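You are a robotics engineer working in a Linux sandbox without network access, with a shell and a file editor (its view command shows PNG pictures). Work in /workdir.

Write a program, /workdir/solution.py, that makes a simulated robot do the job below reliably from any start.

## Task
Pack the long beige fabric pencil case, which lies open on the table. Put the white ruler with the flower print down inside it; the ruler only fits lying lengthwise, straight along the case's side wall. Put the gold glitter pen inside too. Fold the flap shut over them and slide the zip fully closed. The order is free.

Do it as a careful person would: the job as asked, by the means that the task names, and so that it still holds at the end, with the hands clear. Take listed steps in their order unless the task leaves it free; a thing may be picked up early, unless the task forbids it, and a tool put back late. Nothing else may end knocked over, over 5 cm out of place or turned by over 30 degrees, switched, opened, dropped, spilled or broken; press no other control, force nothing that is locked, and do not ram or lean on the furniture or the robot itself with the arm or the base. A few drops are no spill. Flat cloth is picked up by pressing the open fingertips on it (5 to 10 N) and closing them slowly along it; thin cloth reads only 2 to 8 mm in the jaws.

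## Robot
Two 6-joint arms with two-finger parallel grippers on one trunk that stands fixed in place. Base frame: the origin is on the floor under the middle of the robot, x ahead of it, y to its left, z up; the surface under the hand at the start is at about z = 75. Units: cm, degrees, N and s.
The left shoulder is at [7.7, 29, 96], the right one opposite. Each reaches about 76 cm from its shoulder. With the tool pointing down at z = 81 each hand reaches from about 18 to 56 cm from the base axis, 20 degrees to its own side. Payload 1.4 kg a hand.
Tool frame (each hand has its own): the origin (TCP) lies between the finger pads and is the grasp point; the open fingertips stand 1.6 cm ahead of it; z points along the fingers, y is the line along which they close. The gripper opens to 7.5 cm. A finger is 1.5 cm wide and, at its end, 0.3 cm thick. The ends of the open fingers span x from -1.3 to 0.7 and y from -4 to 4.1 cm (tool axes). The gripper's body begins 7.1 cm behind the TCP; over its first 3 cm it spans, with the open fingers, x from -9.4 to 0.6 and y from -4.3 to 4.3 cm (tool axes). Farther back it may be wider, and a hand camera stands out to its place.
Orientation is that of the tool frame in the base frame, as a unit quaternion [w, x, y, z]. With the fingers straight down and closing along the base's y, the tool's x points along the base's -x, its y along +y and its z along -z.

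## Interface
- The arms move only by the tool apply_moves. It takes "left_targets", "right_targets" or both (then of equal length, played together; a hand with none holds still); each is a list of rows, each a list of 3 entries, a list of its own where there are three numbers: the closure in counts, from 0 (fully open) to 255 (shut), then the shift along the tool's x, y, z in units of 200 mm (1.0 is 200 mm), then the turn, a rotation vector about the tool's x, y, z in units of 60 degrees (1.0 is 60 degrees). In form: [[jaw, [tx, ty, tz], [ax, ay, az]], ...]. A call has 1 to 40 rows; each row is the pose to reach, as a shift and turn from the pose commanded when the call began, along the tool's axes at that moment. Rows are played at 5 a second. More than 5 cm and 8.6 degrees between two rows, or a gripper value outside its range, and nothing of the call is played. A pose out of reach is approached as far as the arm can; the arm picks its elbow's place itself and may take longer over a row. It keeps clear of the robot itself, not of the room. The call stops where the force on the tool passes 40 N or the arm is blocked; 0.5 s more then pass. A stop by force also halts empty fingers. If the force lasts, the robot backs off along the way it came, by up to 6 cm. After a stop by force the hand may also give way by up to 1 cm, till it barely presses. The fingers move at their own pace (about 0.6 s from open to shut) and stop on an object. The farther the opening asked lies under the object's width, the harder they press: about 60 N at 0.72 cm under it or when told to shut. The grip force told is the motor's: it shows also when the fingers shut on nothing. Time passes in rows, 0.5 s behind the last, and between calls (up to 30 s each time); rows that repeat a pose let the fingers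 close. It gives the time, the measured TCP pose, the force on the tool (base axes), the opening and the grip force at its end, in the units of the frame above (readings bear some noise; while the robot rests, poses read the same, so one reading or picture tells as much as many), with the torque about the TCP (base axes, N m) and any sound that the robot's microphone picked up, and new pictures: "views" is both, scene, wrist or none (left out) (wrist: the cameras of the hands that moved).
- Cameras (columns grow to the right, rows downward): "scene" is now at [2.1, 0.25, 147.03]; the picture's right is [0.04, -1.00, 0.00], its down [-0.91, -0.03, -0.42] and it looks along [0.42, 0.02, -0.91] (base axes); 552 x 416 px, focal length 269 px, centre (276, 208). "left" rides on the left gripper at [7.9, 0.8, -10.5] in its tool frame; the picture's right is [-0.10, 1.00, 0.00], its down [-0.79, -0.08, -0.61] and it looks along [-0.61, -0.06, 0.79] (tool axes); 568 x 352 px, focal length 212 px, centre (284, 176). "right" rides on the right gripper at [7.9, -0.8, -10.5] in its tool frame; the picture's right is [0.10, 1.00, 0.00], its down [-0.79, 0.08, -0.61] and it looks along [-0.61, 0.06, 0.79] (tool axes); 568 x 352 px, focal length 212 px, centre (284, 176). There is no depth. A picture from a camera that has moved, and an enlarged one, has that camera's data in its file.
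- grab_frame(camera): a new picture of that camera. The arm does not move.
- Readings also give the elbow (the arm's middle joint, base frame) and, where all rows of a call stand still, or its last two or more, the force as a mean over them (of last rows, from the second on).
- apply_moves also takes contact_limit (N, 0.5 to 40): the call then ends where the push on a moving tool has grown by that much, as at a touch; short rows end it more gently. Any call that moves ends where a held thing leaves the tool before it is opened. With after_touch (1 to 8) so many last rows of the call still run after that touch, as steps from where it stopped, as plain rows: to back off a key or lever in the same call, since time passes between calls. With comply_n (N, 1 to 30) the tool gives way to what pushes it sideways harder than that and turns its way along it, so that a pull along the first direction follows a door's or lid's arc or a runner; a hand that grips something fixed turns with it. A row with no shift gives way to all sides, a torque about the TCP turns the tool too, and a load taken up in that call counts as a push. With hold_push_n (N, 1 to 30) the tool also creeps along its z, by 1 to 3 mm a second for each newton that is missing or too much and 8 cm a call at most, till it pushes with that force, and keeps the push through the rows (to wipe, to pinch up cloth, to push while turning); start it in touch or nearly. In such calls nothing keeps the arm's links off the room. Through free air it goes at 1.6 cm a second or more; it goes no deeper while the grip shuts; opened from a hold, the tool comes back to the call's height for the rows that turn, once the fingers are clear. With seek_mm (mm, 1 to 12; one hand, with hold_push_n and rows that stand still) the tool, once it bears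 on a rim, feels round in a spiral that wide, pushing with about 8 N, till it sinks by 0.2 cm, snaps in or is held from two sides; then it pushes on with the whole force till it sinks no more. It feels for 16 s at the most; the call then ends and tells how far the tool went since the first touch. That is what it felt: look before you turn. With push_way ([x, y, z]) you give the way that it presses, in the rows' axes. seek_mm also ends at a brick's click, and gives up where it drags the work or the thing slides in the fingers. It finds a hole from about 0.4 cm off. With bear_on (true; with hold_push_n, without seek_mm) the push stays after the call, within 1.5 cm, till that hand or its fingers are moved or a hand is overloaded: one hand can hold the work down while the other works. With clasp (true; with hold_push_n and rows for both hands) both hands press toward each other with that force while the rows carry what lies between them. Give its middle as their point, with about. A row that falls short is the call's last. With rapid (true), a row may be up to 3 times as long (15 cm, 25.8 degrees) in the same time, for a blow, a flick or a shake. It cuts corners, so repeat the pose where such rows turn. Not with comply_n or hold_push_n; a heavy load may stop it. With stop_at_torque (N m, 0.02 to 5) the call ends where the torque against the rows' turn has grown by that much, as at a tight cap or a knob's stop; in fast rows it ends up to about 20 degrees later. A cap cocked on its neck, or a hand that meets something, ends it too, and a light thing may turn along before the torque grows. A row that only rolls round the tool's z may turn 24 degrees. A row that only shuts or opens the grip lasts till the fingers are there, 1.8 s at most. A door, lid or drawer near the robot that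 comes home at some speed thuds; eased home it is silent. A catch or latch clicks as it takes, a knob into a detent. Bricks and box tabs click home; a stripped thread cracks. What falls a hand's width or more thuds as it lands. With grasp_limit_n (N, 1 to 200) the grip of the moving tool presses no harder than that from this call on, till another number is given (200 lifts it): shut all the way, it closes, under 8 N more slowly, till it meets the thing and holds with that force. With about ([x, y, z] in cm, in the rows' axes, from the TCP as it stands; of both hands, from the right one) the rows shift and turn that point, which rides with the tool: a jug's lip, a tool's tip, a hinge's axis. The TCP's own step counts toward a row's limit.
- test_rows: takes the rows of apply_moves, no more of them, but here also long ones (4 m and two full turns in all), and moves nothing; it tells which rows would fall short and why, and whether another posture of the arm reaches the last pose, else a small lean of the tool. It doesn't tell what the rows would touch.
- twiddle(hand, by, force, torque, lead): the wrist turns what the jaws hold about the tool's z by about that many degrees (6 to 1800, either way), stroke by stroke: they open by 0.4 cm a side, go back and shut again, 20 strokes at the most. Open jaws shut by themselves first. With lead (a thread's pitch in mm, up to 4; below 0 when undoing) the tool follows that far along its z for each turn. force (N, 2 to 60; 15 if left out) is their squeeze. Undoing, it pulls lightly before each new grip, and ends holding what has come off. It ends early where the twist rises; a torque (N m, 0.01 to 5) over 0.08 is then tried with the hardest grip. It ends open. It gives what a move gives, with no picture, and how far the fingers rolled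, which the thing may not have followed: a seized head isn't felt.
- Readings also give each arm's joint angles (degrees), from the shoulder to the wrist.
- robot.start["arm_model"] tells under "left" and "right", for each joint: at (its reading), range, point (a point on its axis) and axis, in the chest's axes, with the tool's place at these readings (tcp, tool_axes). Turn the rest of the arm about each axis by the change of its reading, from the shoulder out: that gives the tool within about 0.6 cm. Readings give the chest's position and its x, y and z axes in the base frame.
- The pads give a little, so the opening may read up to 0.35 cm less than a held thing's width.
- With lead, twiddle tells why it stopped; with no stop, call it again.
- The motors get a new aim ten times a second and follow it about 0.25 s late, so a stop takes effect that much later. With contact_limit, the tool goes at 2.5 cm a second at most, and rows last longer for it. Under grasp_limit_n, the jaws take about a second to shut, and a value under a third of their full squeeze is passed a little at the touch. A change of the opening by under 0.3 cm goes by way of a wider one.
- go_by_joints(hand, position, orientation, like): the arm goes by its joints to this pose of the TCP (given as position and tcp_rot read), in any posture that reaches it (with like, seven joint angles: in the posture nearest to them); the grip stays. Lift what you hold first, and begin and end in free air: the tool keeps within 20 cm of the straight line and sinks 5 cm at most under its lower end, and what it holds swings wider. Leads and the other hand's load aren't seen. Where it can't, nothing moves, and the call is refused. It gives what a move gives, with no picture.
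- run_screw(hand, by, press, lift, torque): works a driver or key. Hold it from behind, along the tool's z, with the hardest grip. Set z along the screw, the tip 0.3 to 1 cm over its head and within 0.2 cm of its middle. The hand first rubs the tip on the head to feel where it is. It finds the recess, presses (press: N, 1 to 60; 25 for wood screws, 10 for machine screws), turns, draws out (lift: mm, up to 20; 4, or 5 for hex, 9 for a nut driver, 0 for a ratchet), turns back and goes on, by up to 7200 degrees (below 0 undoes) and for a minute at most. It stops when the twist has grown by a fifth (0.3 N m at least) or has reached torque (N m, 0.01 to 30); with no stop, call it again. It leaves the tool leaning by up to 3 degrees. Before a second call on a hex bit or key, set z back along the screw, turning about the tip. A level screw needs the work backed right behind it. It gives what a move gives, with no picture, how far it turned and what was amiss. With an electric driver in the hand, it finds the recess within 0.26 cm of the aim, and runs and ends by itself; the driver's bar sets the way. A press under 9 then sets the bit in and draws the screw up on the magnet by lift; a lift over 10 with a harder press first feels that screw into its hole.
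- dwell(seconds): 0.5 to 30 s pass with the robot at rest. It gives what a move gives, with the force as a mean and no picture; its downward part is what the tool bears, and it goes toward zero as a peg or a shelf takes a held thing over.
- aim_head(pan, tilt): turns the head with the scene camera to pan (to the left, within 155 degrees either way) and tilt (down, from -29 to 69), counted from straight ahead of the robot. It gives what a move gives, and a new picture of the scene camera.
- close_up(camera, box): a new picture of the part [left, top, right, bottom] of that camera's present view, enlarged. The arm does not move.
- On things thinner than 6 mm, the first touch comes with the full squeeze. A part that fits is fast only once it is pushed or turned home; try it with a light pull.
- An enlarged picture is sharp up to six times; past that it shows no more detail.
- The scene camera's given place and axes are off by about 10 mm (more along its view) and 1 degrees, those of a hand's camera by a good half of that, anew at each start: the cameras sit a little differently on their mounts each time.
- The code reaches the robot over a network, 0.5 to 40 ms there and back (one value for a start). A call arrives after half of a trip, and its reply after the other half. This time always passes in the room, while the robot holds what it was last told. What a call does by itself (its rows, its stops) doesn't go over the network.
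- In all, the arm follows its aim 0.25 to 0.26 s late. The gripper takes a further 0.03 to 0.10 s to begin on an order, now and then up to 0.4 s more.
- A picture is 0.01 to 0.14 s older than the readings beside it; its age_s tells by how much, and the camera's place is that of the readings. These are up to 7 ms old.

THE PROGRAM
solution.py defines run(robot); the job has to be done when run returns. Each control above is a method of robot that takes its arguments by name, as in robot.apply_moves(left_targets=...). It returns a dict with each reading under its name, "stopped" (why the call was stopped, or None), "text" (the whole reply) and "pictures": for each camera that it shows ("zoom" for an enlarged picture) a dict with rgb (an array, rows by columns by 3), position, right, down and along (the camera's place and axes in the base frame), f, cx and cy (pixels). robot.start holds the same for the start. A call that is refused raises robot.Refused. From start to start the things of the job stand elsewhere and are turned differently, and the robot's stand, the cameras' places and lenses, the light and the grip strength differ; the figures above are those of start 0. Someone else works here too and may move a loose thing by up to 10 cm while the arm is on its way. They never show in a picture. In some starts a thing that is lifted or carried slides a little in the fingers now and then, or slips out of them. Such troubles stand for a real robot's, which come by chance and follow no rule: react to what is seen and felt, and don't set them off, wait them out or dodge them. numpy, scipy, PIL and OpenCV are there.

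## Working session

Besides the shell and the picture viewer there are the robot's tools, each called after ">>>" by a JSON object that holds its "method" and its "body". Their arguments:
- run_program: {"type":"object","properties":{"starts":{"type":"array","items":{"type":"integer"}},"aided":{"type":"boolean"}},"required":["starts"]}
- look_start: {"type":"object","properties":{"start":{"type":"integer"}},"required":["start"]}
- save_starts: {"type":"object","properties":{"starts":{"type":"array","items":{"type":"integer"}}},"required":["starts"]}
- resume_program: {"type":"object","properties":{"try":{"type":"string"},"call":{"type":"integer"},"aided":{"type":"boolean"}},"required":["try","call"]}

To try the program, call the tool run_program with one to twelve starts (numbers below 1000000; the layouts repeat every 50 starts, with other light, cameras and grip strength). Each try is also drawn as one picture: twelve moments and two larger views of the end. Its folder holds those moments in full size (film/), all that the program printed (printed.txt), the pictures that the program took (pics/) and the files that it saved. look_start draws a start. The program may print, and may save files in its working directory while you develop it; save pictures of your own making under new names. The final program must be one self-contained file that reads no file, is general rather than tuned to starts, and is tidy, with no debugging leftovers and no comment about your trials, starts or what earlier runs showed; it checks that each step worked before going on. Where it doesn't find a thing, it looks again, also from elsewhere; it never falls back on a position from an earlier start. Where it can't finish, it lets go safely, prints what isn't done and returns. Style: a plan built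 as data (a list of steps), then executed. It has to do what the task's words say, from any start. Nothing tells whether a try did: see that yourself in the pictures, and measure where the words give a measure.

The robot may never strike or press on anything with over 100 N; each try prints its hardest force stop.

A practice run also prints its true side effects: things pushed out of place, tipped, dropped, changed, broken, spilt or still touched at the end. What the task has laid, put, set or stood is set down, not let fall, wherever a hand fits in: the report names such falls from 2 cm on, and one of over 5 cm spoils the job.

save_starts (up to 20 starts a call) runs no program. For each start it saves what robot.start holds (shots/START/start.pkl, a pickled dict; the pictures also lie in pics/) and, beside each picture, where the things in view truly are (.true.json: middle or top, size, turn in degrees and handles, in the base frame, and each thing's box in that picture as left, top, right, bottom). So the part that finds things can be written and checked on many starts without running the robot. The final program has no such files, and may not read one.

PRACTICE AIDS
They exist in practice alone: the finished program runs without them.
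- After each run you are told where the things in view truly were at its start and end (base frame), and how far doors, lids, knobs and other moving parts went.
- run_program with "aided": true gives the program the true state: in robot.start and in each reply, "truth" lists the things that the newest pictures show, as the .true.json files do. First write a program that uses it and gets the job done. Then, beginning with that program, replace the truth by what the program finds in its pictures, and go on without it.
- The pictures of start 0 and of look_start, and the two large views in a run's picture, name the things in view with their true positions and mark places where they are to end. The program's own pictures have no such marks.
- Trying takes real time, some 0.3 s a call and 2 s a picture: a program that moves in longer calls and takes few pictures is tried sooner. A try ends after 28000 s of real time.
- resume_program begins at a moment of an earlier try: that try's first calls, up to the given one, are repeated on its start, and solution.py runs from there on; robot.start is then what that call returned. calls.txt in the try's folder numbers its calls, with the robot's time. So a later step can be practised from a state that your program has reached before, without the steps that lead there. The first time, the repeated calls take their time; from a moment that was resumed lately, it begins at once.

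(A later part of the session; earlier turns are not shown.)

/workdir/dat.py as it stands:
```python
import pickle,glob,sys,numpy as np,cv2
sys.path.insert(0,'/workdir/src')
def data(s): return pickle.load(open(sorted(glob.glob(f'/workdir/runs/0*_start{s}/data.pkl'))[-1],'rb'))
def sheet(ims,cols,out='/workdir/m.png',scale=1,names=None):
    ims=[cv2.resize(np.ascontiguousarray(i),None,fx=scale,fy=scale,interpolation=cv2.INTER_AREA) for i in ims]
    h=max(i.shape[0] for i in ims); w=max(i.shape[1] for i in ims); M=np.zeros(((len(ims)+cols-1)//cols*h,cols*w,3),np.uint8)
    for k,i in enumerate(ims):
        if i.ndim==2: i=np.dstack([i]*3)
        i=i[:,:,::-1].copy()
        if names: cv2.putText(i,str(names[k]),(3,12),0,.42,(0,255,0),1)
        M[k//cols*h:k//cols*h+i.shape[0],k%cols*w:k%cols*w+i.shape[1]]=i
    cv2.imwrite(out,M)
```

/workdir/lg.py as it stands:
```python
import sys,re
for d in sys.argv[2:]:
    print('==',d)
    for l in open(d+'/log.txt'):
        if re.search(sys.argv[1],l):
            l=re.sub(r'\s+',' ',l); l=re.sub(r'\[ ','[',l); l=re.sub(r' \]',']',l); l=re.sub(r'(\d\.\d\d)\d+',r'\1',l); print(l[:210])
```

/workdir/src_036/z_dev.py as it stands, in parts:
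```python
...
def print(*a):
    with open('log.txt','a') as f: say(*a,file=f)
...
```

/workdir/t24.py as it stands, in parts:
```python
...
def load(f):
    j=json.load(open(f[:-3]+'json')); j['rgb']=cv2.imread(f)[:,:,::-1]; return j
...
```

>>> {"method": "run_program", "body": {"starts": [351,353,355,357,361,368,370,382,386,392,395,396], "aided": true}}

```text
start 351: the program ran to its end; ended at 336 s after 236 calls; force stops 0; side effects: none; picture: runs/040_start351/film.png
truly, at the start (base frame, cm): floral ruler middle [39.2, 15.5, 75.1], turned -91.0 degrees; pencil case top [43.9, -3.5, 75.3], turned -10.0 degrees; glitter pen middle [39.3, -12.3, 75.6], turned 175.0 degrees; pencil case flap middle [43.4, -6.6, 78.9], turned to 110.0 degrees (shut 0.0, open 110.0); pencil case zip middle [36.5, -2.2, 79.5], slid to 16.0 (shut 0.0, open 16.0); pencil case middle [43.9, -3.5, 77.0], turned -10.0 degrees; zebra bookmark middle [63.3, -22.2, 76.5], turned -90.0 degrees; bird bookmark middle [65.2, -16.6, 76.5], turned -90.0 degrees; wrapped craft mat middle [63.1, -33.9, 75.1], turned -91.0 degrees; wrapped notebook middle [67.4, -20.1, 75.8], turned -90.0 degrees; pencil middle [69.2, -28.4, 75.4], turned -180.0 degrees; bear sticky note pack middle [62.6, -43.0, 75.2], turned -90.0 degrees; rubber stamp middle [60.0, 39.0, 78.9], turned -90.0 degrees; glue tape roller middle [69.8, -33.3, 75.7], turned -90.0 degrees
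truly, at the end (base frame, cm): pencil case top [43.6, -3.5, 75.3], turned -10.0 degrees; pencil case flap middle [43.4, -4.7, 78.7], turned to 0.1 degrees (shut 0.0, open 110.0); pencil case zip middle [51.9, -4.9, 79.5], slid to 0.0 (shut 0.0, open 16.0)
truly, parts that move: pencil case flap turns from 0 (shut) to 110 (open) degrees: 110 at the start, -0 to 110 on the way, 0.1 at the end; pencil case zip slides from 0 (shut) to 160 (open) mm: 160 at the start, -0 to 160 on the way, 0 at the end; stapler arm turns from 0 (shut) to 9 (open) degrees: -0 at the start, -0 to -0 on the way, -0 at the end; pen button slides from 0 (shut) to 4 (open) mm: -0 at the start, -0 to -0 on the way, -0 at the end; key ring turns from -5 (shut) to 110 (open) degrees: -0.2 at the start, -3.9 to -0.2 on the way, -3.9 at the end; letter scale tare button slides from 0 (shut) to 2 (open) mm: -0 at the start, -0 to -0 on the way, -0 at the end

start 353: the program ran to its end; ended at 327 s after 234 calls; force stops 0; side effects: none; picture: runs/040_start353/film.png
truly, at the start (base frame, cm): floral ruler middle [43.5, 9.4, 75.1], turned -100.0 degrees; pencil case top [55.0, -5.0, 75.3], turned -90.0 degrees; glitter pen middle [47.1, -6.2, 75.6], turned 67.0 degrees; pencil case flap middle [51.8, -5.0, 78.9], turned to 110.0 degrees (shut 0.0, open 110.0); key ring middle [54.6, -16.1, 76.9], turned to -0.2 degrees (shut -5.0, open 110.0); pencil case middle [55.0, -5.0, 77.0], turned -90.0 degrees; zebra bookmark middle [68.3, -22.2, 76.5], turned -90.0 degrees; bird bookmark middle [70.2, -16.6, 76.5], turned -90.0 degrees; wrapped craft mat middle [68.1, -33.9, 75.1], turned -91.0 degrees; wrapped notebook middle [72.4, -20.1, 75.8], turned -90.0 degrees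; rubber stamp middle [65.0, 39.0, 78.9], turned -90.0 degrees
truly, at the end (base frame, cm): pencil case top [55.0, -5.2, 75.3], turned -89.0 degrees; pencil case flap middle [53.8, -5.2, 78.7], turned to -0.0 degrees (shut 0.0, open 110.0); pencil case zip middle [55.3, -13.6, 79.5], slid to 0.0 (shut 0.0, open 16.0)
truly, parts that move: pencil case flap turns from 0 (shut) to 110 (open) degrees: 110 at the start, -0 to 110 on the way, -0 at the end; key ring turns from -5 (shut) to 110 (open) degrees: -0.2 at the start, -3.4 to -0.2 on the way, -3.4 at the end; pencil case zip slides from 0 (shut) to 160 (open) mm: 160 at the start, -0 to 160 on the way, 0 at the end; pen button slides from 0 (shut) to 4 (open) mm: -0 at the start, -0 to -0 on the way, -0 at the end; letter scale tare button slides from 0 (shut) to 2 (open) mm: -0 at the start, -0 to -0 on the way, -0 at the end

start 355: the program ran to its end; ended at 341 s after 244 calls; force stops 0; side effects: none; picture: runs/040_start355/film.png
truly, at the start (base frame, cm): floral ruler middle [32.7, 14.5, 75.1], turned 145.0 degrees; pencil case top [46.3, -1.4, 75.3], turned 157.0 degrees; glitter pen middle [31.0, -15.2, 75.6], turned 76.0 degrees; pencil case flap middle [47.5, 1.5, 78.9], turned to 110.0 degrees (shut 0.0, open 110.0); key ring middle [36.2, 3.2, 76.9], turned to -0.2 degrees (shut -5.0, open 110.0); pencil case middle [46.3, -1.4, 77.0], turned 157.0 degrees; zebra bookmark middle [63.3, -12.2, 76.5], turned -90.0 degrees; wrapped craft mat middle [63.1, -23.9, 75.1], turned -91.0 degrees; bird bookmark middle [65.2, -6.6, 76.5], turned -90.0 degrees; bear sticky note pack middle [62.6, -33.0, 75.2], turned -90.0 degrees; wrapped notebook middle [67.4, -10.1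, 75.8], turned -90.0 degrees
truly, at the end (base frame, cm): pencil case top [46.2, -1.0, 75.3], turned 157.0 degrees; pencil case flap middle [46.7, 0.1, 78.7], turned to -0.0 degrees (shut 0.0, open 110.0); pencil case zip middle [38.4, 2.2, 79.5], slid to 0.0 (shut 0.0, open 16.0)
truly, parts that move: pencil case flap turns from 0 (shut) to 110 (open) degrees: 110 at the start, -0 to 110 on the way, -0 at the end; key ring turns from -5 (shut) to 110 (open) degrees: -0.2 at the start, -3.3 to -0.2 on the way, -3.3 at the end; pencil case zip slides from 0 (shut) to 160 (open) mm: 160 at the start, -0 to 160 on the way, 0 at the end; pen button slides from 0 (shut) to 4 (open) mm: -0 at the start, -0 to -0 on the way, -0 at the end; stapler arm turns from 0 (shut) to 9 (open) degrees: -0 at the start, -0 to -0 on the way, -0 at the end

start 357: the program ran to its end; ended at 322 s after 237 calls; force stops 0; side effects: none; picture: runs/040_start357/film.png
truly, at the start (base frame, cm): floral ruler middle [46.8, 15.3, 75.1], turned -62.0 degrees; pencil case top [38.5, -12.4, 75.3], turned -150.0 degrees; glitter pen middle [43.4, -26.0, 75.6], turned -173.0 degrees; pencil case flap middle [36.9, -9.6, 78.9], turned to 110.0 degrees (shut 0.0, open 110.0); pencil case zip middle [45.1, -8.7, 79.5], slid to 16.0 (shut 0.0, open 16.0); key ring middle [28.7, -17.6, 76.9], turned to -0.2 degrees (shut -5.0, open 110.0); pencil case middle [38.5, -12.4, 77.0], turned -150.0 degrees; rubber stamp middle [55.0, 39.0, 78.9], turned -90.0 degrees; zebra bookmark middle [58.3, -22.2, 76.5], turned -90.0 degrees; stapler arm middle [55.5, 53.8, 79.1], turned to -0.0 degrees (shut 0.0, open 9.0); stapler middle [55.5, 54.0, 76.6], turned -84.0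 degrees; bird bookmark middle [60.2, -16.6, 76.5], turned -90.0 degrees; wrapped craft mat middle [58.1, -33.9, 75.1], turned -91.0 degrees; wrapped notebook middle [62.4, -20.1, 75.8], turned -90.0 degrees; letter scale tare button middle [62.9, 37.5, 76.9], slid to -0.0 (shut 0.0, open 0.2); pencil middle [64.2, -28.4, 75.4], turned -180.0 degrees
truly, at the end (base frame, cm): floral ruler middle [37.4, -11.9, 75.4], turned 120.0 degrees; pencil case top [38.0, -12.1, 75.3], turned -150.0 degrees; pencil case flap middle [37.4, -11.1, 78.7], turned to -0.0 degrees (shut 0.0, open 110.0); pencil case zip middle [30.7, -16.3, 79.5], slid to 0.0 (shut 0.0, open 16.0); key ring middle [28.3, -17.3, 76.8], turned to -3.2 degrees (shut -5.0, open 110.0); bear sticky note pack middle [57.6, -43.0, 75.2], turned -90.0 degrees; clear sticky note pack middle [56.7, -63.0, 75.2], turned -90.0 degrees
truly, parts that move: pencil case flap turns from 0 (shut) to 110 (open) degrees: 110 at the start, -0 to 110 on the way, -0 at the end; pencil case zip slides from 0 (shut) to 160 (open) mm: 160 at the start, -0 to 160 on the way, 0 at the end; key ring turns from -5 (shut) to 110 (open) degrees: -0.2 at the start, -3.2 to -0.2 on the way, -3.2 at the end; stapler arm turns from 0 (shut) to 9 (open) degrees: -0 at the start, -0 to -0 on the way, -0 at the end; letter scale tare button slides from 0 (shut) to 2 (open) mm: -0 at the start, -0 to -0 on the way, -0 at the end; pen button slides from 0 (shut) to 4 (open) mm: -0 at the start, -0 to -0 on the way, -0 at the end

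start 361: the program ran to its end; ended at 342 s after 240 calls; force stops 0; side effects: none; picture: runs/040_start361/film.png
truly, at the start (base frame, cm): floral ruler middle [46.4, 5.0, 75.1], turned -56.0 degrees; pencil case top [50.7, -12.4, 75.3], turned 174.0 degrees; glitter pen middle [39.3, -27.2, 75.6], turned -152.0 degrees; pencil case flap middle [51.0, -9.2, 78.9], turned to 110.0 degrees (shut 0.0, open 110.0); key ring middle [39.7, -10.9, 76.9], turned to -0.2 degrees (shut -5.0, open 110.0); pencil case middle [50.7, -12.4, 77.0], turned 174.0 degrees; rubber stamp middle [65.0, 39.0, 78.9], turned -90.0 degrees; zebra bookmark middle [68.3, -22.2, 76.5], turned -90.0 degrees; stapler arm middle [65.5, 53.8, 79.1], turned to -0.0 degrees (shut 0.0, open 9.0); bird bookmark middle [70.2, -16.6, 76.5], turned -90.0 degrees; wrapped craft mat middle [68.1, -33.9, 75.1], turned -91.0 degrees; stapler middle [65.5, 54.0, 76.6], turned -84.0 degrees
truly, at the end (base frame, cm): pencil case top [50.3, -11.7, 75.3], turned 180.0 degrees; pencil case flap middle [50.3, -10.5, 78.7], turned to -0.0 degrees (shut 0.0, open 110.0); pencil case zip middle [41.9, -11.7, 79.5], slid to 0.0 (shut 0.0, open 16.0)
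truly, parts that move: pencil case flap turns from 0 (shut) to 110 (open) degrees: 110 at the start, -0 to 110 on the way, -0 at the end; key ring turns from -5 (shut) to 110 (open) degrees: -0.2 at the start, -4 to -0.2 on the way, -4 at the end; stapler arm turns from 0 (shut) to 9 (open) degrees: -0 at the start, -0 to -0 on the way, -0 at the end; pencil case zip slides from 0 (shut) to 160 (open) mm: 160 at the start, -0 to 160 on the way, 0 at the end; pen button slides from 0 (shut) to 4 (open) mm: -0 at the start, -0 to -0 on the way, -0 at the end

start 368: the program ran to its end; ended at 349 s after 250 calls; force stops 0; side effects: none; picture: runs/040_start368/film.png
truly, at the start (base frame, cm): floral ruler middle [37.6, 21.3, 75.1], turned -79.0 degrees; pencil case top [51.9, -10.2, 75.3], turned -86.0 degrees; glitter pen middle [43.3, -9.3, 75.6], turned 91.0 degrees; pencil case flap middle [48.7, -10.5, 78.9], turned to 110.0 degrees (shut 0.0, open 110.0); key ring middle [52.4, -21.3, 76.9], turned to -0.2 degrees (shut -5.0, open 110.0); pencil case middle [51.9, -10.2, 77.0], turned -86.0 degrees; rubber stamp middle [60.0, 39.0, 78.9], turned -90.0 degrees; stapler arm middle [60.5, 53.8, 79.1], turned to -0.0 degrees (shut 0.0, open 9.0); stapler middle [60.5, 54.0, 76.6], turned -84.0 degrees
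truly, at the end (base frame, cm): floral ruler middle [51.4, -10.6, 75.4], turned -178.0 degrees; pencil case top [51.8, -10.5, 75.3], turned -87.0 degrees; pencil case flap middle [50.6, -10.6, 78.7], turned to -0.0 degrees (shut 0.0, open 110.0); pencil case zip middle [52.3, -19.0, 79.5], slid to 0.0 (shut 0.0, open 16.0)
truly, parts that move: pencil case flap turns from 0 (shut) to 110 (open) degrees: 110 at the start, -0 to 110 on the way, -0 at the end; key ring turns from -5 (shut) to 110 (open) degrees: -0.2 at the start, -3.5 to -0.2 on the way, -3.5 at the end; stapler arm turns from 0 (shut) to 9 (open) degrees: -0 at the start, -0 to -0 on the way, -0 at the end; pencil case zip slides from 0 (shut) to 160 (open) mm: 160 at the start, -0 to 160 on the way, 0 at the end; pen button slides from 0 (shut) to 4 (open) mm: -0 at the start, -0 to -0 on the way, -0 at the end

start 370: the program ran to its end; ended at 708 s after 525 calls; force stops 0; side effects: none; picture: runs/040_start370/film.png
truly, at the start (base frame, cm): floral ruler middle [48.3, 28.2, 75.1], turned 105.0 degrees; pencil case top [47.6, 15.6, 75.3], turned 125.0 degrees; glitter pen middle [42.3, -17.8, 75.6], turned -12.0 degrees; pencil case flap middle [50.2, 17.4, 78.9], turned to 110.0 degrees (shut 0.0, open 110.0); key ring middle [41.5, 24.8, 76.9], turned to -0.2 degrees (shut -5.0, open 110.0); pencil case middle [47.6, 15.6, 77.0], turned 125.0 degrees; zebra bookmark middle [63.3, -12.2, 76.5], turned -90.0 degrees; bird bookmark middle [65.2, -6.6, 76.5], turned -90.0 degrees; rubber stamp middle [60.0, 49.0, 78.9], turned -90.0 degrees
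truly, at the end (base frame, cm): pencil case top [44.9, 14.0, 75.3], turned 143.0 degrees; pencil case flap middle [45.6, 15.0, 78.7], turned to -0.0 degrees (shut 0.0, open 110.0); pencil case zip middle [38.1, 19.1, 79.5], slid to 0.0 (shut 0.0, open 16.0); key ring middle [36.3, 20.9, 76.7], turned to -5.0 degrees (shut -5.0, open 110.0)
truly, parts that move: pencil case flap turns from 0 (shut) to 110 (open) degrees: 110 at the start, -0 to 110 on the way, -0 at the end; key ring turns from -5 (shut) to 110 (open) degrees: -0.2 at the start, -5 to -0.2 on the way, -5 at the end; pencil case zip slides from 0 (shut) to 160 (open) mm: 160 at the start, -0 to 160 on the way, 0 at the end; pen button slides from 0 (shut) to 4 (open) mm: -0 at the start, -0 to -0 on the way, -0 at the end; stapler arm turns from 0 (shut) to 9 (open) degrees: -0 at the start, -0 to -0 on the way, -0 at the end; letter scale tare button slides from 0 (shut) to 2 (open) mm: -0 at the start, -0 to -0 on the way, -0 at the end
[98] pack_ruler: the left arm stopped short: stopped in row 4 (left hand): the held thing left the tool; the commande
[267] close_zip: the right arm stopped short: stopped in row 9 (right hand): the arm was blocked (hand on something o
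[335] close_zip: the fingers missed the slider
[411] close_zip: the fingers missed the slider
[487] close_zip: the fingers missed the slider
[535] close_zip: the right arm stopped short: stopped in row 9 (right hand): the arm was blocked; the commanded pose 
[590] close_zip: the right arm stopped short: stopped in row 7 (right hand): the held thing left the tool; the comman

start 382: the program ran to its end; ended at 414 s after 292 calls; force stops 0; side effects: none; picture: runs/040_start382/film.png
truly, at the start (base frame, cm): floral ruler middle [42.5, 20.0, 75.1], turned -4.0 degrees; pencil case top [51.3, 2.4, 75.3], turned 81.0 degrees; glitter pen middle [32.7, -14.7, 75.6], turned -149.0 degrees; pencil case flap middle [54.4, 1.9, 78.9], turned to 110.0 degrees (shut 0.0, open 110.0); key ring middle [53.4, 13.3, 76.9], turned to -0.2 degrees (shut -5.0, open 110.0); pencil case middle [51.3, 2.4, 77.0], turned 81.0 degrees; rubber stamp middle [60.0, 39.0, 78.9], turned -90.0 degrees
truly, at the end (base frame, cm): pencil case top [51.3, 2.5, 75.3], turned 80.0 degrees; pencil case flap middle [52.5, 2.3, 78.7], turned to 1.5 degrees (shut 0.0, open 110.0); pencil case zip middle [52.7, 10.8, 79.5], slid to 0.0 (shut 0.0, open 16.0)
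truly, parts that move: pencil case flap turns from 0 (shut) to 110 (open) degrees: 110 at the start, -0 to 110 on the way, 1.5 at the end; key ring turns from -5 (shut) to 110 (open) degrees: -0.2 at the start, -4.3 to -0.2 on the way, -4.3 at the end; stapler arm turns from 0 (shut) to 9 (open) degrees: -0 at the start, -0 to -0 on the way, -0 at the end; pencil case zip slides from 0 (shut) to 160 (open) mm: 160 at the start, -0 to 160 on the way, 0 at the end; pen button slides from 0 (shut) to 4 (open) mm: -0 at the start, -0 to -0 on the way, -0 at the end; letter scale tare button slides from 0 (shut) to 2 (open) mm: -0 at the start, -0 to -0 on the way, -0 at the end
[143] pack_pen: the pen is not where it was

start 386: the program ran to its end; ended at 406 s after 270 calls; force stops 0; side effects: none; picture: runs/040_start386/film.png
truly, at the start (base frame, cm): floral ruler middle [41.9, 24.0, 75.1], turned -31.0 degrees; pencil case top [51.7, 3.9, 75.3], turned 177.0 degrees; glitter pen middle [44.9, -9.1, 75.6], turned 109.0 degrees; pencil case flap middle [51.9, 7.1, 78.9], turned to 110.0 degrees (shut 0.0, open 110.0); key ring middle [40.6, 4.9, 76.9], turned to -0.2 degrees (shut -5.0, open 110.0); pencil case middle [51.7, 3.9, 77.0], turned 177.0 degrees
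truly, at the end (base frame, cm): pencil case top [50.9, 4.1, 75.3], turned 177.0 degrees; pencil case flap middle [51.0, 5.3, 78.7], turned to -0.0 degrees (shut 0.0, open 110.0); pencil case zip middle [42.5, 4.4, 79.5], slid to 0.0 (shut 0.0, open 16.0)
truly, parts that move: pencil case flap turns from 0 (shut) to 110 (open) degrees: 110 at the start, -0 to 110 on the way, -0 at the end; key ring turns from -5 (shut) to 110 (open) degrees: -0.2 at the start, -4.3 to -0.2 on the way, -4.3 at the end; pencil case zip slides from 0 (shut) to 160 (open) mm: 160 at the start, -0 to 160 on the way, 0 at the end; pen button slides from 0 (shut) to 4 (open) mm: -0 at the start, -0 to -0 on the way, -0 at the end; letter scale tare button slides from 0 (shut) to 2 (open) mm: -0 at the start, -0 to -0 on the way, -0 at the end; stapler arm turns from 0 (shut) to 9 (open) degrees: -0 at the start, -0 to -0 on the way, -0 at the end
[233] close_zip: the right arm stopped short: stopped in row 8 (right hand): the arm was blocked (hand on something o

start 392: the program ran to its end; ended at 392 s after 291 calls; force stops 0; side effects: none; picture: runs/040_start392/film.png
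truly, at the start (base frame, cm): floral ruler middle [44.4, 11.4, 75.1], turned -39.0 degrees; pencil case top [34.8, -6.0, 75.3], turned 161.0 degrees; glitter pen middle [43.1, -20.4, 75.6], turned 158.0 degrees; pencil case flap middle [35.8, -3.0, 78.9], turned to 110.0 degrees (shut 0.0, open 110.0); pencil case middle [34.8, -6.0, 77.0], turned 161.0 degrees; key ring middle [24.4, -2.1, 76.9], turned to -0.2 degrees (shut -5.0, open 110.0); rubber stamp middle [55.0, 44.0, 78.9], turned -90.0 degrees; stapler arm middle [55.5, 58.8, 79.1], turned to -0.0 degrees (shut 0.0, open 9.0); stapler middle [55.5, 59.0, 76.6], turned -84.0 degrees; zebra bookmark middle [58.3, -17.2, 76.5], turned -90.0 degrees; bird bookmark middle [60.2, -11.6, 76.5], turned -90.0 degrees; wrapped craft mat middle [58.1, -28.9, 75.1], turned -91.0 degrees; wrapped notebook middle [62.4, -15.1, 75.8], turned -90.0 degrees; bear sticky note pack middle [57.6, -38.0, 75.2], turned -90.0 degrees; pencil middle [64.2, -23.4, 75.4], turned -180.0 degrees
truly, at the end (base frame, cm): pencil case top [34.5, -6.1, 75.3], turned 162.0 degrees; pencil case flap middle [34.9, -5.0, 78.7], turned to -0.0 degrees (shut 0.0, open 110.0); pencil case zip middle [26.5, -3.6, 79.5], slid to 0.0 (shut 0.0, open 16.0); clear sticky note pack middle [56.7, -58.0, 75.2], turned -90.0 degrees
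truly, parts that move: pencil case flap turns from 0 (shut) to 110 (open) degrees: 110 at the start, -0 to 110 on the way, -0 at the end; key ring turns from -5 (shut) to 110 (open) degrees: -0.2 at the start, -4.4 to -0.2 on the way, -4.4 at the end; stapler arm turns from 0 (shut) to 9 (open) degrees: -0 at the start, -0 to -0 on the way, -0 at the end; pencil case zip slides from 0 (shut) to 160 (open) mm: 160 at the start, -0 to 160 on the way, 0 at the end; pen button slides from 0 (shut) to 4 (open) mm: -0 at the start, -0 to -0 on the way, -0 at the end
[132] pack_pen: the pen is not where it was

start 395: the program ran to its end; ended at 334 s after 236 calls; force stops 0; side effects: none; picture: runs/040_start395/film.png
truly, at the start (base frame, cm): floral ruler middle [41.2, 8.8, 75.1], turned -42.0 degrees; pencil case top [39.1, -11.9, 75.3], turned 115.0 degrees; glitter pen middle [39.2, -34.8, 75.6], turned -108.0 degrees; pencil case flap middle [42.0, -10.6, 78.9], turned to 110.0 degrees (shut 0.0, open 110.0); pencil case middle [39.1, -11.9, 77.0], turned 115.0 degrees; rubber stamp middle [55.0, 39.0, 78.9], turned -90.0 degrees; stapler arm middle [55.5, 53.8, 79.1], turned to -0.0 degrees (shut 0.0, open 9.0); key ring middle [34.7, -1.7, 76.9], turned to -0.2 degrees (shut -5.0, open 110.0); stapler middle [55.5, 54.0, 76.6], turned -84.0 degrees; zebra bookmark middle [58.3, -22.2, 76.5], turned -90.0 degrees; letter scale tare button middle [62.9, 37.5, 76.9], slid to -0.0 (shut 0.0, open 0.2); wrapped craft mat middle [58.1, -33.9, 75.1], turned -91.0 degrees; bird bookmark middle [60.2, -16.6, 76.5], turned -90.0 degrees; bear sticky note pack middle [57.6, -43.0, 75.2], turned -90.0 degrees; wrapped notebook middle [62.4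, -20.1, 75.8], turned -90.0 degrees; pencil middle [64.2, -28.4, 75.4], turned -180.0 degrees
truly, at the end (base frame, cm): floral ruler middle [38.7, -12.6, 75.4], turned -154.0 degrees; pencil case top [39.1, -12.1, 75.3], turned 116.0 degrees; pencil case flap middle [40.2, -11.6, 78.7], turned to -0.0 degrees (shut 0.0, open 110.0); pencil case zip middle [35.4, -4.5, 79.5], slid to 0.0 (shut 0.0, open 16.0); bear sticky note pack middle [57.6, -43.0, 75.2], turned -90.0 degrees; clear sticky note pack middle [56.7, -63.0, 75.2], turned -90.0 degrees; cat index tab pack middle [59.6, -50.7, 75.2], turned -89.0 degrees; wrapped craft mat middle [58.1, -33.9, 75.1], turned -91.0 degrees
truly, parts that move: pencil case flap turns from 0 (shut) to 110 (open) degrees: 110 at the start, -0 to 110 on the way, -0 at the end; stapler arm turns from 0 (shut) to 9 (open) degrees: -0 at the start, -0 to -0 on the way, -0 at the end; key ring turns from -5 (shut) to 110 (open) degrees: -0.2 at the start, -3.7 to -0.2 on the way, -3.7 at the end; letter scale tare button slides from 0 (shut) to 2 (open) mm: -0 at the start, -0 to -0 on the way, -0 at the end; pencil case zip slides from 0 (shut) to 160 (open) mm: 160 at the start, -0 to 160 on the way, 0 at the end; pen button slides from 0 (shut) to 4 (open) mm: -0 at the start, -0 to -0 on the way, -0 at the end

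start 396: the program ran to its end; ended at 400 s after 298 calls; force stops 0; side effects: none; picture: runs/040_start396/film.png
truly, at the start (base frame, cm): floral ruler middle [37.1, 18.6, 75.1], turned 124.0 degrees; pencil case top [43.7, 7.4, 75.3], turned -175.0 degrees; glitter pen middle [33.5, -10.8, 75.6], turned 99.0 degrees; pencil case flap middle [43.4, 10.6, 78.9], turned to 110.0 degrees (shut 0.0, open 110.0); key ring middle [32.6, 6.7, 76.9], turned to -0.2 degrees (shut -5.0, open 110.0); pencil case middle [43.7, 7.4, 77.0], turned -175.0 degrees; rubber stamp middle [60.0, 44.0, 78.9], turned -90.0 degrees
truly, at the end (base frame, cm): pencil case top [43.1, 7.5, 75.3], turned -176.0 degrees; pencil case flap middle [43.1, 8.7, 78.7], turned to 0.3 degrees (shut 0.0, open 110.0); pencil case zip middle [34.7, 6.9, 79.5], slid to 0.0 (shut 0.0, open 16.0)
truly, parts that move: pencil case flap turns from 0 (shut) to 110 (open) degrees: 110 at the start, -0 to 110 on the way, 0.3 at the end; key ring turns from -5 (shut) to 110 (open) degrees: -0.2 at the start, -3.5 to -0.2 on the way, -3.5 at the end; stapler arm turns from 0 (shut) to 9 (open) degrees: -0 at the start, -0 to -0 on the way, -0 at the end; pencil case zip slides from 0 (shut) to 160 (open) mm: 160 at the start, -0 to 160 on the way, 0 at the end; pen button slides from 0 (shut) to 4 (open) mm: -0 at the start, -0 to -0 on the way, -0 at the end; letter scale tare button slides from 0 (shut) to 2 (open) mm: -0 at the start, -0 to -0 on the way, -0 at the end
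[149] pack_pen: the pen slipped out
[169] pack_pen: the pen is not where it was
```

```bash
cd /workdir && python lg.py 'slider [-0-9]|stretch|held|pinched|drawn|zipped|>>|Trying to close|holder \[|flap (True|False)' runs/040_start370 runs/040_start386 | sed -E 's/miss \[[^]]*\]//' | cut -c1-215
```

```text
== runs/040_start370
 >> stopped in row 4 (left hand): the held thing left the tool; the commanded pose is now the measured one [] 
Trying to put the ruler into the case: the left arm stopped short: stopped in row 4 (left hand): the held thing left the tool; the commanded pose is now the measured one 
 >> stopped in row 1 (right hand): the held thing left the tool; the commanded pose is now the measured one [] 
flap True True True 
 slider -7.25 true -7.45 sign 0.13 3.67 
stretch -7.3 0.5 hold 7.6 room 2.3 left 13 [lean 10 -0 cam -0] holder -1 [lean -0 56 cam -180] 
 >> stopped in row 9 (right hand): the arm was blocked (hand on something outside); the commanded pose is now the measured one [] 
Trying to close the zip: the right arm stopped short: stopped in row 9 (right hand): the arm was blocked (hand on something outside); the commanded pose is now the measured one 
 slider -7.25 true -7.45 sign 0.07 2.47 
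 slider -5.95 true -7.45 sign 0.12 2.85 
stretch -6.0 0.5 hold 7.6 room 3.2 right -4 [lean 0 24 cam -0] holder 15 [lean 15 -29 cam 21] 
 [314s] held [8.02 0.03 3.61] F [-3.6, 0.2, 16.2] l gap 0.00  | case [-1.23 -0.43 0.03] 1 t0 flap -0.0 zip 16.0 
 [335s] pinched [-5.82 -0.25 4.21] from 4.03 r gap 0.00  | case [-1.3 -0.13 0.03] 2 t0 flap -0.0 zip 15.91 
 holder [7.87 0.46 3.62] F [0.5 0.5 15.4] drawer F [-0.1 -0.1 2.3] 
Trying to close the zip: the fingers missed the slider 
 slider -5.90 true -7.35 sign 0.06 2.44 
 slider -5.75 true -7.35 sign 0.09 2.09 
 slider -7.15 true -7.35 sign 0.21 2.57 
stretch -7.2 0.5 hold 7.6 room 3.2 right -7 [lean 0 24 cam -0] holder 15 [lean 15 -29 cam 21] 
 [392s] held [8.08 -0.01 3.76] F [2.9, 0.3, 14.2] l gap 0.00  | case [-1.23 -0.22 0.16] 0 t0 flap -0.0 zip 15.9 
 >> stopped in row 1 (right hand): the held thing left the tool; the commanded pose is now the measured one [] 
 [411s] pinched [-7.38 -0.68 4.65] from 4.02 r gap 0.00  | case [-1.3 -0.04 0.11] 1 t0 flap -0.0 zip 15.79 
 holder [7.95 0.34 3.68] F [-1.6 -0.3 15.9] drawer F [0.5 -0.8 1.] 
Trying to close the zip: the fingers missed the slider 
 slider -7.15 true -7.24 sign 0.04 1.37 
 slider -6.00 true -7.24 sign 0.10 2.09 
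 slider -6.85 true -7.24 sign 0.21 3.15 
stretch -6.9 0.5 hold 7.6 room 3.2 right -8 [lean 0 24 cam -0] holder 15 [lean 15 -29 cam 21] 
 [466s] held [7.97 -0.16 3.67] F [-2.0, 0.0, 15.7] l gap 0.00  | case [-1.25 -0.23 0.08] 0 t0 flap -0.0 zip 15.79 
 >> stopped in row 1 (right hand): the held thing left the tool; the commanded pose is now the measured one [] 
 [487s] pinched [-6.77 -0.29 4.48] from 4.04 r gap 0.00  | case [-1.34 0.05 0.05] 1 t0 flap -0.0 zip 15.58 
 holder [7.83 0.12 3.64] F [-1.3 0.3 15.1] drawer F [-0.2 0.2 -0.1] 
Trying to close the zip: the fingers missed the slider 
 slider -6.85 true -7.03 sign 0.05 1.68 
 slider -6.80 true -7.03 sign 0.20 3.39 
stretch -6.8 0.5 hold 7.6 room 2.3 left 7 [lean 10 -8 cam 1] holder -2 [lean 17 43 cam -20] 
 >> stopped in row 9 (right hand): the arm was blocked; the commanded pose is now the measured one [] 
Trying to close the zip: the right arm stopped short: stopped in row 9 (right hand): the arm was blocked; the commanded pose is now the measured one 
 slider -6.50 true -7.03 sign 0.07 2.70 
stretch -6.5 0.5 hold 7.6 room 3.2 right -13 [lean 0 24 cam -0] holder 15 [lean 15 -29 cam 21] 
 [569s] held [8.09 0.1 3.7] F [-0.5, -0.3, 14.1] l gap 0.00  | case [-1.06 -0.11 0.07] 0 t0 flap -0.0 zip 15.58 
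 [588s] pinched [-6.51 -0.18 4.03] from 4.09 r gap 0.44  | case [-1.26 0.09 0.07] 0 t0 flap -0.0 zip 15.59 
 holder [7.83 0.38 3.68] F [1.7 0.7 13.5] drawer F [3. 2.9 1.] 
 >> stopped in row 7 (right hand): the held thing left the tool; the commanded pose is now the measured one [] 
Trying to close the zip: the right arm stopped short: stopped in row 7 (right hand): the held thing left the tool; the commanded pose is now the measured one 
 >> stopped in row 1 (right hand): the held thing left the tool; the commanded pose is now the measured one [] 
 slider -3.15 true -3.49 sign 0.07 1.18 
 slider -3.25 true -3.49 sign 0.14 2.16 
 slider -3.25 true -3.49 sign 0.21 1.90 
stretch -3.3 9.0 hold -7.6 room 2.5 left 10 [lean 20 -0 cam -0] holder 6 [lean -34 45 cam 25] 
 [652s] held [-7.35 0.21 3.14] F [-1.6, -1.4, 16.5] r gap 0.00  | case [-1.27 0.13 0.05] 1 t0 flap -0.0 zip 12.04 
 [667s] pinched [-3.32 -0.12 4.11] from 3.94 l gap 0.46  | case [-1.04 -0.14 0.05] 1 t0 flap -0.0 zip 12.04 
 holder [-7.12 -0.05 3.11] F [-2.7 -0.2 15.1] drawer F [0.5 -0.5 0.3] 
 [669s] drawn -0.8 [-1.35 -0.25 4.03] F [0.5, -2.6, 0.6] l gap 0.45  | case [-1.04 -0.14 0.05] 1 t0 flap -0.0 zip 10.34 
 [671s] drawn 1.6 [1.02 -0.23 4.06] F [5.1, -4.3, 0.9] l gap 0.45  | case [-1.04 -0.14 0.05] 1 t0 flap -0.0 zip 7.97 
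 [673s] drawn 4.1 [3.51 -0.18 4.06] F [5.5, -3.7, -0.4] l gap 0.45  | case [-1.04 -0.14 0.05] 1 t0 flap -0.0 zip 5.53 
 [675s] drawn 6.5 [5.98 -0.09 4.02] F [3.8, -4.5, 0.0] l gap 0.45  | case [-0.9 -0.16 0.05] 1 t0 flap -0.0 zip 3.15 
 [677s] drawn 9.0 [8.77 -0.05 4.03] F [4.2, -2.5, 1.7] l gap 0.45  | case [-0.9 -0.16 0.05] 1 t0 flap -0.0 zip 0.36 
 [679s] drawn 9.0 [9.4 0.01 3.93] F [5.7, -3.6, 3.3] l gap 0.45  | case [-0.9 -0.16 0.05] -0 t0 flap -0.0 zip -0.0 
 holder [-6.95 -0.08 3.12] F [1. 0.9 14.7] drawer F [5.7 -3.6 3.3] 
 [692s] zipped l gap 7.51  flap -0.0 zip 0.0 
 slider 8.60 true 8.55 sign 0.18 5.18 
== runs/040_start386
flap True True True 
 slider -7.25 true -7.45 sign 0.21 14.68 
stretch -7.3 0.5 hold 7.6 room 1.6 left -4 [lean 30 -8 cam 5] holder 2 [lean 50 50 cam -42] 
 >> stopped in row 8 (right hand): the arm was blocked (hand on something outside); the commanded pose is now the measured one [] 
Trying to close the zip: the right arm stopped short: stopped in row 8 (right hand): the arm was blocked (hand on something outside); the commanded pose is now the measured one 
 slider -7.15 true -7.45 sign 0.18 10.11 
stretch -7.2 0.5 hold 7.6 room 2.6 left -25 [lean 22 -24 cam 8] holder 7 [lean 17 43 cam -5] 
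 [277s] held [8.11 0.21 3.45] F [-1.8, -1.2, 13.2] r gap 0.00  | case [0.6 1.56 0.1] -2 t0 flap 0.2 zip 16.0 
 [293s] pinched [-7.35 0.19 4.16] from 4.31 l gap 0.42  | case [0.45 1.66 -0.] -1 t0 flap 0.0 zip 16.0 
 holder [7.96 0.32 3.31] F [-1.1 -1.1 12.7] drawer F [2. 0. 4.8] 
 [295s] drawn -4.6 [-5.16 0.44 4.2] F [8.4, -0.9, 1.4] l gap 0.42  | case [0.45 1.66 -0.] -1 t0 flap 0.0 zip 13.92 
 [297s] drawn -2.1 [-2.63 0.51 4.18] F [7.2, -0.2, 2.8] l gap 0.42  | case [0.45 1.66 -0.] -1 t0 flap -0.0 zip 11.42 
 [299s] drawn 0.5 [-0.13 0.52 4.14] F [5.8, -0.1, 2.3] l gap 0.42  | case [0.45 1.66 -0.] -1 t0 flap -0.0 zip 8.89 
 holder [8. 0.32 3.29] F [-2.3 -0.4 14.2] drawer F [5.8 -0.1 2.3] 
 [313s] zipped l gap 7.49  flap 0.6 zip 8.89 
 slider -0.20 true -0.34 sign 0.13 7.21 
stretch -0.2 9.0 hold -4.5 room 1.6 left -6 [lean 21 -16 cam 6] holder 8 [lean 17 43 cam -5] 
 [346s] held [-4.02 0.2 4.32] F [1.6, 0.0, 16.0] r gap 0.02  | case [0.39 0.74 0.75] 0 t0 flap 0.5 zip 8.89 
 [361s] pinched [-0.31 -0.12 4.41] from 4.48 l gap 0.47  | case [0.7 1.24 0.34] -1 t0 flap -0.0 zip 8.9 
 holder [-3.67 0.8 3.87] F [-0.1 -0.7 14.7] drawer F [1.2 -0.5 4.] 
 [363s] drawn 2.1 [2.2 0.02 4.45] F [9.3, -1.9, 1.7] l gap 0.47  | case [0.7 1.24 0.34] -1 t0 flap -0.0 zip 6.53 
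 [365s] drawn 4.4 [4.54 0.06 4.45] F [5.9, -0.9, 2.7] l gap 0.47  | case [0.7 1.24 0.34] -1 t0 flap -0.0 zip 4.2 
 [367s] drawn 6.7 [6.69 0.08 4.43] F [4.7, -1.1, 2.5] l gap 0.47  | case [0.7 1.24 0.34] -1 t0 flap -0.0 zip 2.04 
 [369s] drawn 9.0 [8.75 0.09 4.45] F [6.8, -1.4, 1.9] l gap 0.47  | case [0.7 1.24 0.34] -1 t0 flap -0.0 zip -0.0 
 [371s] drawn 9.0 [9.03 0.05 4.36] F [6.8, 0.2, 2.8] l gap 0.47  | case [0.8 1.24 0.34] -1 t0 flap -0.0 zip -0.0 
 holder [-3.6 0.76 3.87] F [-1.1 -0.6 15.8] drawer F [6.8 0.2 2.8] 
 [384s] zipped l gap 7.47  flap -0.0 zip 0.0 
 slider 8.60 true 8.55 sign 0.08 6.10 
```

```bash
cd /workdir && ls runs/040_start370/film runs/040_start386/film | tr '\n' ' '; echo; awk '$2>250 && $2<272' runs/040_start370/calls.txt | tr '\n' ';'; echo; awk '$2>220 && $2<238' runs/040_start386/calls.txt | tr '\n' ';'; echo; grep -B4 -A3 'was blocked' runs/040_start370/log.txt | head -12 | cut -c1-170;  grep -B4 -A3 'was blocked' runs/040_start386/log.txt | cut -c1-170; grep -c 'was blocked' runs/0[23]*/log.txt | grep -v ':0'
```

```text
runs/040_start370/film: 00_0s.png 01_33s.png 02_66s.png 03_108s.png 04_151s.png 05_190s.png 06_269s.png 07_336s.png 08_450s.png 09_577s.png 10_637s.png 11_708s.png  runs/040_start386/film: 00_0s.png 01_22s.png 02_46s.png 03_84s.png 04_102s.png 05_133s.png 06_161s.png 07_199s.png 08_243s.png 09_293s.png 10_350s.png 11_406s.png 
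191 255.2 s apply_moves;192 255.2 s grab_frame;193 255.4 s test_rows;194 259.1 s apply_moves;195 260.1 s apply_moves;196 260.8 s apply_moves;197 261.6 s apply_moves;198 262.3 s apply_moves;199 263.6 s apply_moves;200 264.3 s apply_moves;201 267.1 s apply_moves;202 267.2 s test_rows;203 268.2 s dwell;204 268.9 s apply_moves;205 270.2 s apply_moves;206 271.7 s apply_moves;
149 222.2 s apply_moves;150 222.2 s grab_frame;151 222.4 s test_rows;152 226.6 s apply_moves;153 227.5 s apply_moves;154 228.2 s apply_moves;155 229.0 s apply_moves;156 230.3 s apply_moves;157 232.9 s apply_moves;158 233.0 s test_rows;159 234.0 s dwell;160 234.8 s apply_moves;161 236.2 s apply_moves;162 237.9 s apply_moves;
  slider -7.25 true -7.45 sign 0.130 3.673
   expected -7.45
stretch -7.3 0.5 hold 7.6 room 2.3 left 13 [lean 10 -0 cam -0] holder -1 [lean -0 56 cam -180]
  sight case r q 1.00 change [ 0.3  -0.01 -0.14] [ 0.03 -0.26 -0.39] err [-1.11 -0.48  0.08]
   >> stopped in row 9 (right hand): the arm was blocked (hand on something outside); the commanded pose is now the measured one []
Trying to close the zip: the right arm stopped short: stopped in row 9 (right hand): the arm was blocked (hand on something outside); the commanded pose is now the measur
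survey case [np.float64(1.78)]
  sight case l q 0.99 change [-0.24  0.15 -0.06] [-0.03  0.17  0.2 ] err [-0.77 -0.48  0.05]
  slider -7.25 true -7.45 sign 0.075 2.473
--
  slider -6.80 true -7.03 sign 0.209 3.391
   expected -7.45
  slider -7.25 true -7.45 sign 0.211 14.689
   expected -7.45
stretch -7.3 0.5 hold 7.6 room 1.6 left -4 [lean 30 -8 cam 5] holder 2 [lean 50 50 cam -42]
  sight case r q 0.87 change [ 0.37 -0.22 -0.07] [-0.12 -0.18  0.65] err [0.48 1.71 0.04]
   >> stopped in row 8 (right hand): the arm was blocked (hand on something outside); the commanded pose is now the measured one []
Trying to close the zip: the right arm stopped short: stopped in row 8 (right hand): the arm was blocked (hand on something outside); the commanded pose is now the measur
survey case [np.float64(1.72)]
  sight case l q 0.98 change [-0.02  0.13 -0.01] [0.06 0.05 1.37] err [0.81 1.37 0.01]
  slider -7.15 true -7.45 sign 0.188 10.117
runs/028_start136/log.txt:4
runs/029_start136/log.txt:4
runs/030_start136/log.txt:3
```

```bash
cd /workdir && python -c "
from dat import *
for d in ('370','386'):
    L=pickle.load(open(f'runs/040_start{d}/log.pkl','rb')); last=None
    for k,e in enumerate(L):
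        c=e.get('truth',{}).get('pencil case')
        if c and (c['centre'],c['yaw'])!=last: last=(c['centre'],c['yaw']); print(d,k,e['side'],e.get('load'),last)
L=pickle.load(open('runs/040_start370/log.pkl','rb')); print([(k,e['kind'][:3]) for k,e in enumerate(L)][8:20])
sheet([cv2.imread('runs/040_start370/film/06_269s.png')[:,:,::-1],cv2.imread('runs/040_start386/film/09_293s.png')[:,:,::-1]],2)"
```

```text
370 0 left None ([47.6, 15.6, 77.0], 125.0)
370 1 left None ([47.7, 15.3, 77.7], 133.0)
370 2 right None ([46.8, 14.4, 77.0], 133.0)
370 7 left None ([46.2, 14.6, 77.0], 132.0)
370 16 left None ([45.2, 13.8, 77.0], 140.0)
370 21 right None ([45.2, 13.7, 77.0], 140.0)
370 22 left None ([45.2, 13.8, 77.0], 141.0)
370 30 left None ([45.2, 13.9, 77.0], 142.0)
370 37 right None ([45.1, 13.9, 77.0], 142.0)
370 38 left None ([45.1, 14.0, 77.0], 143.0)
370 43 left None ([45.1, 13.9, 77.0], 143.0)
370 46 right None ([45.0, 13.9, 77.0], 143.0)
370 47 left None ([45.0, 14.0, 77.0], 144.0)
370 55 left None ([44.9, 14.0, 77.0], 143.0)
386 0 left None ([51.7, 3.9, 77.0], 177.0)
386 5 left None ([51.3, 4.0, 77.0], 177.0)
386 8 left None ([51.2, 4.1, 77.0], 176.0)
386 9 left None ([51.3, 4.2, 77.0], 176.0)
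386 14 left None ([50.9, 4.1, 77.0], 177.0)
386 18 left None ([50.8, 3.8, 77.0], 176.0)
386 21 left None ([50.9, 4.0, 77.0], 177.0)
386 22 left None ([50.9, 4.1, 77.0], 177.0)
[(8, 'sig'), (9, 'sig'), (10, 'sig'), (11, 'sig'), (12, 'sig'), (13, 'sig'), (14, 'sli'), (15, 'sig'), (16, 'sig'), (17, 'sli'), (18, 'sig'), (19, 'sli')]
```

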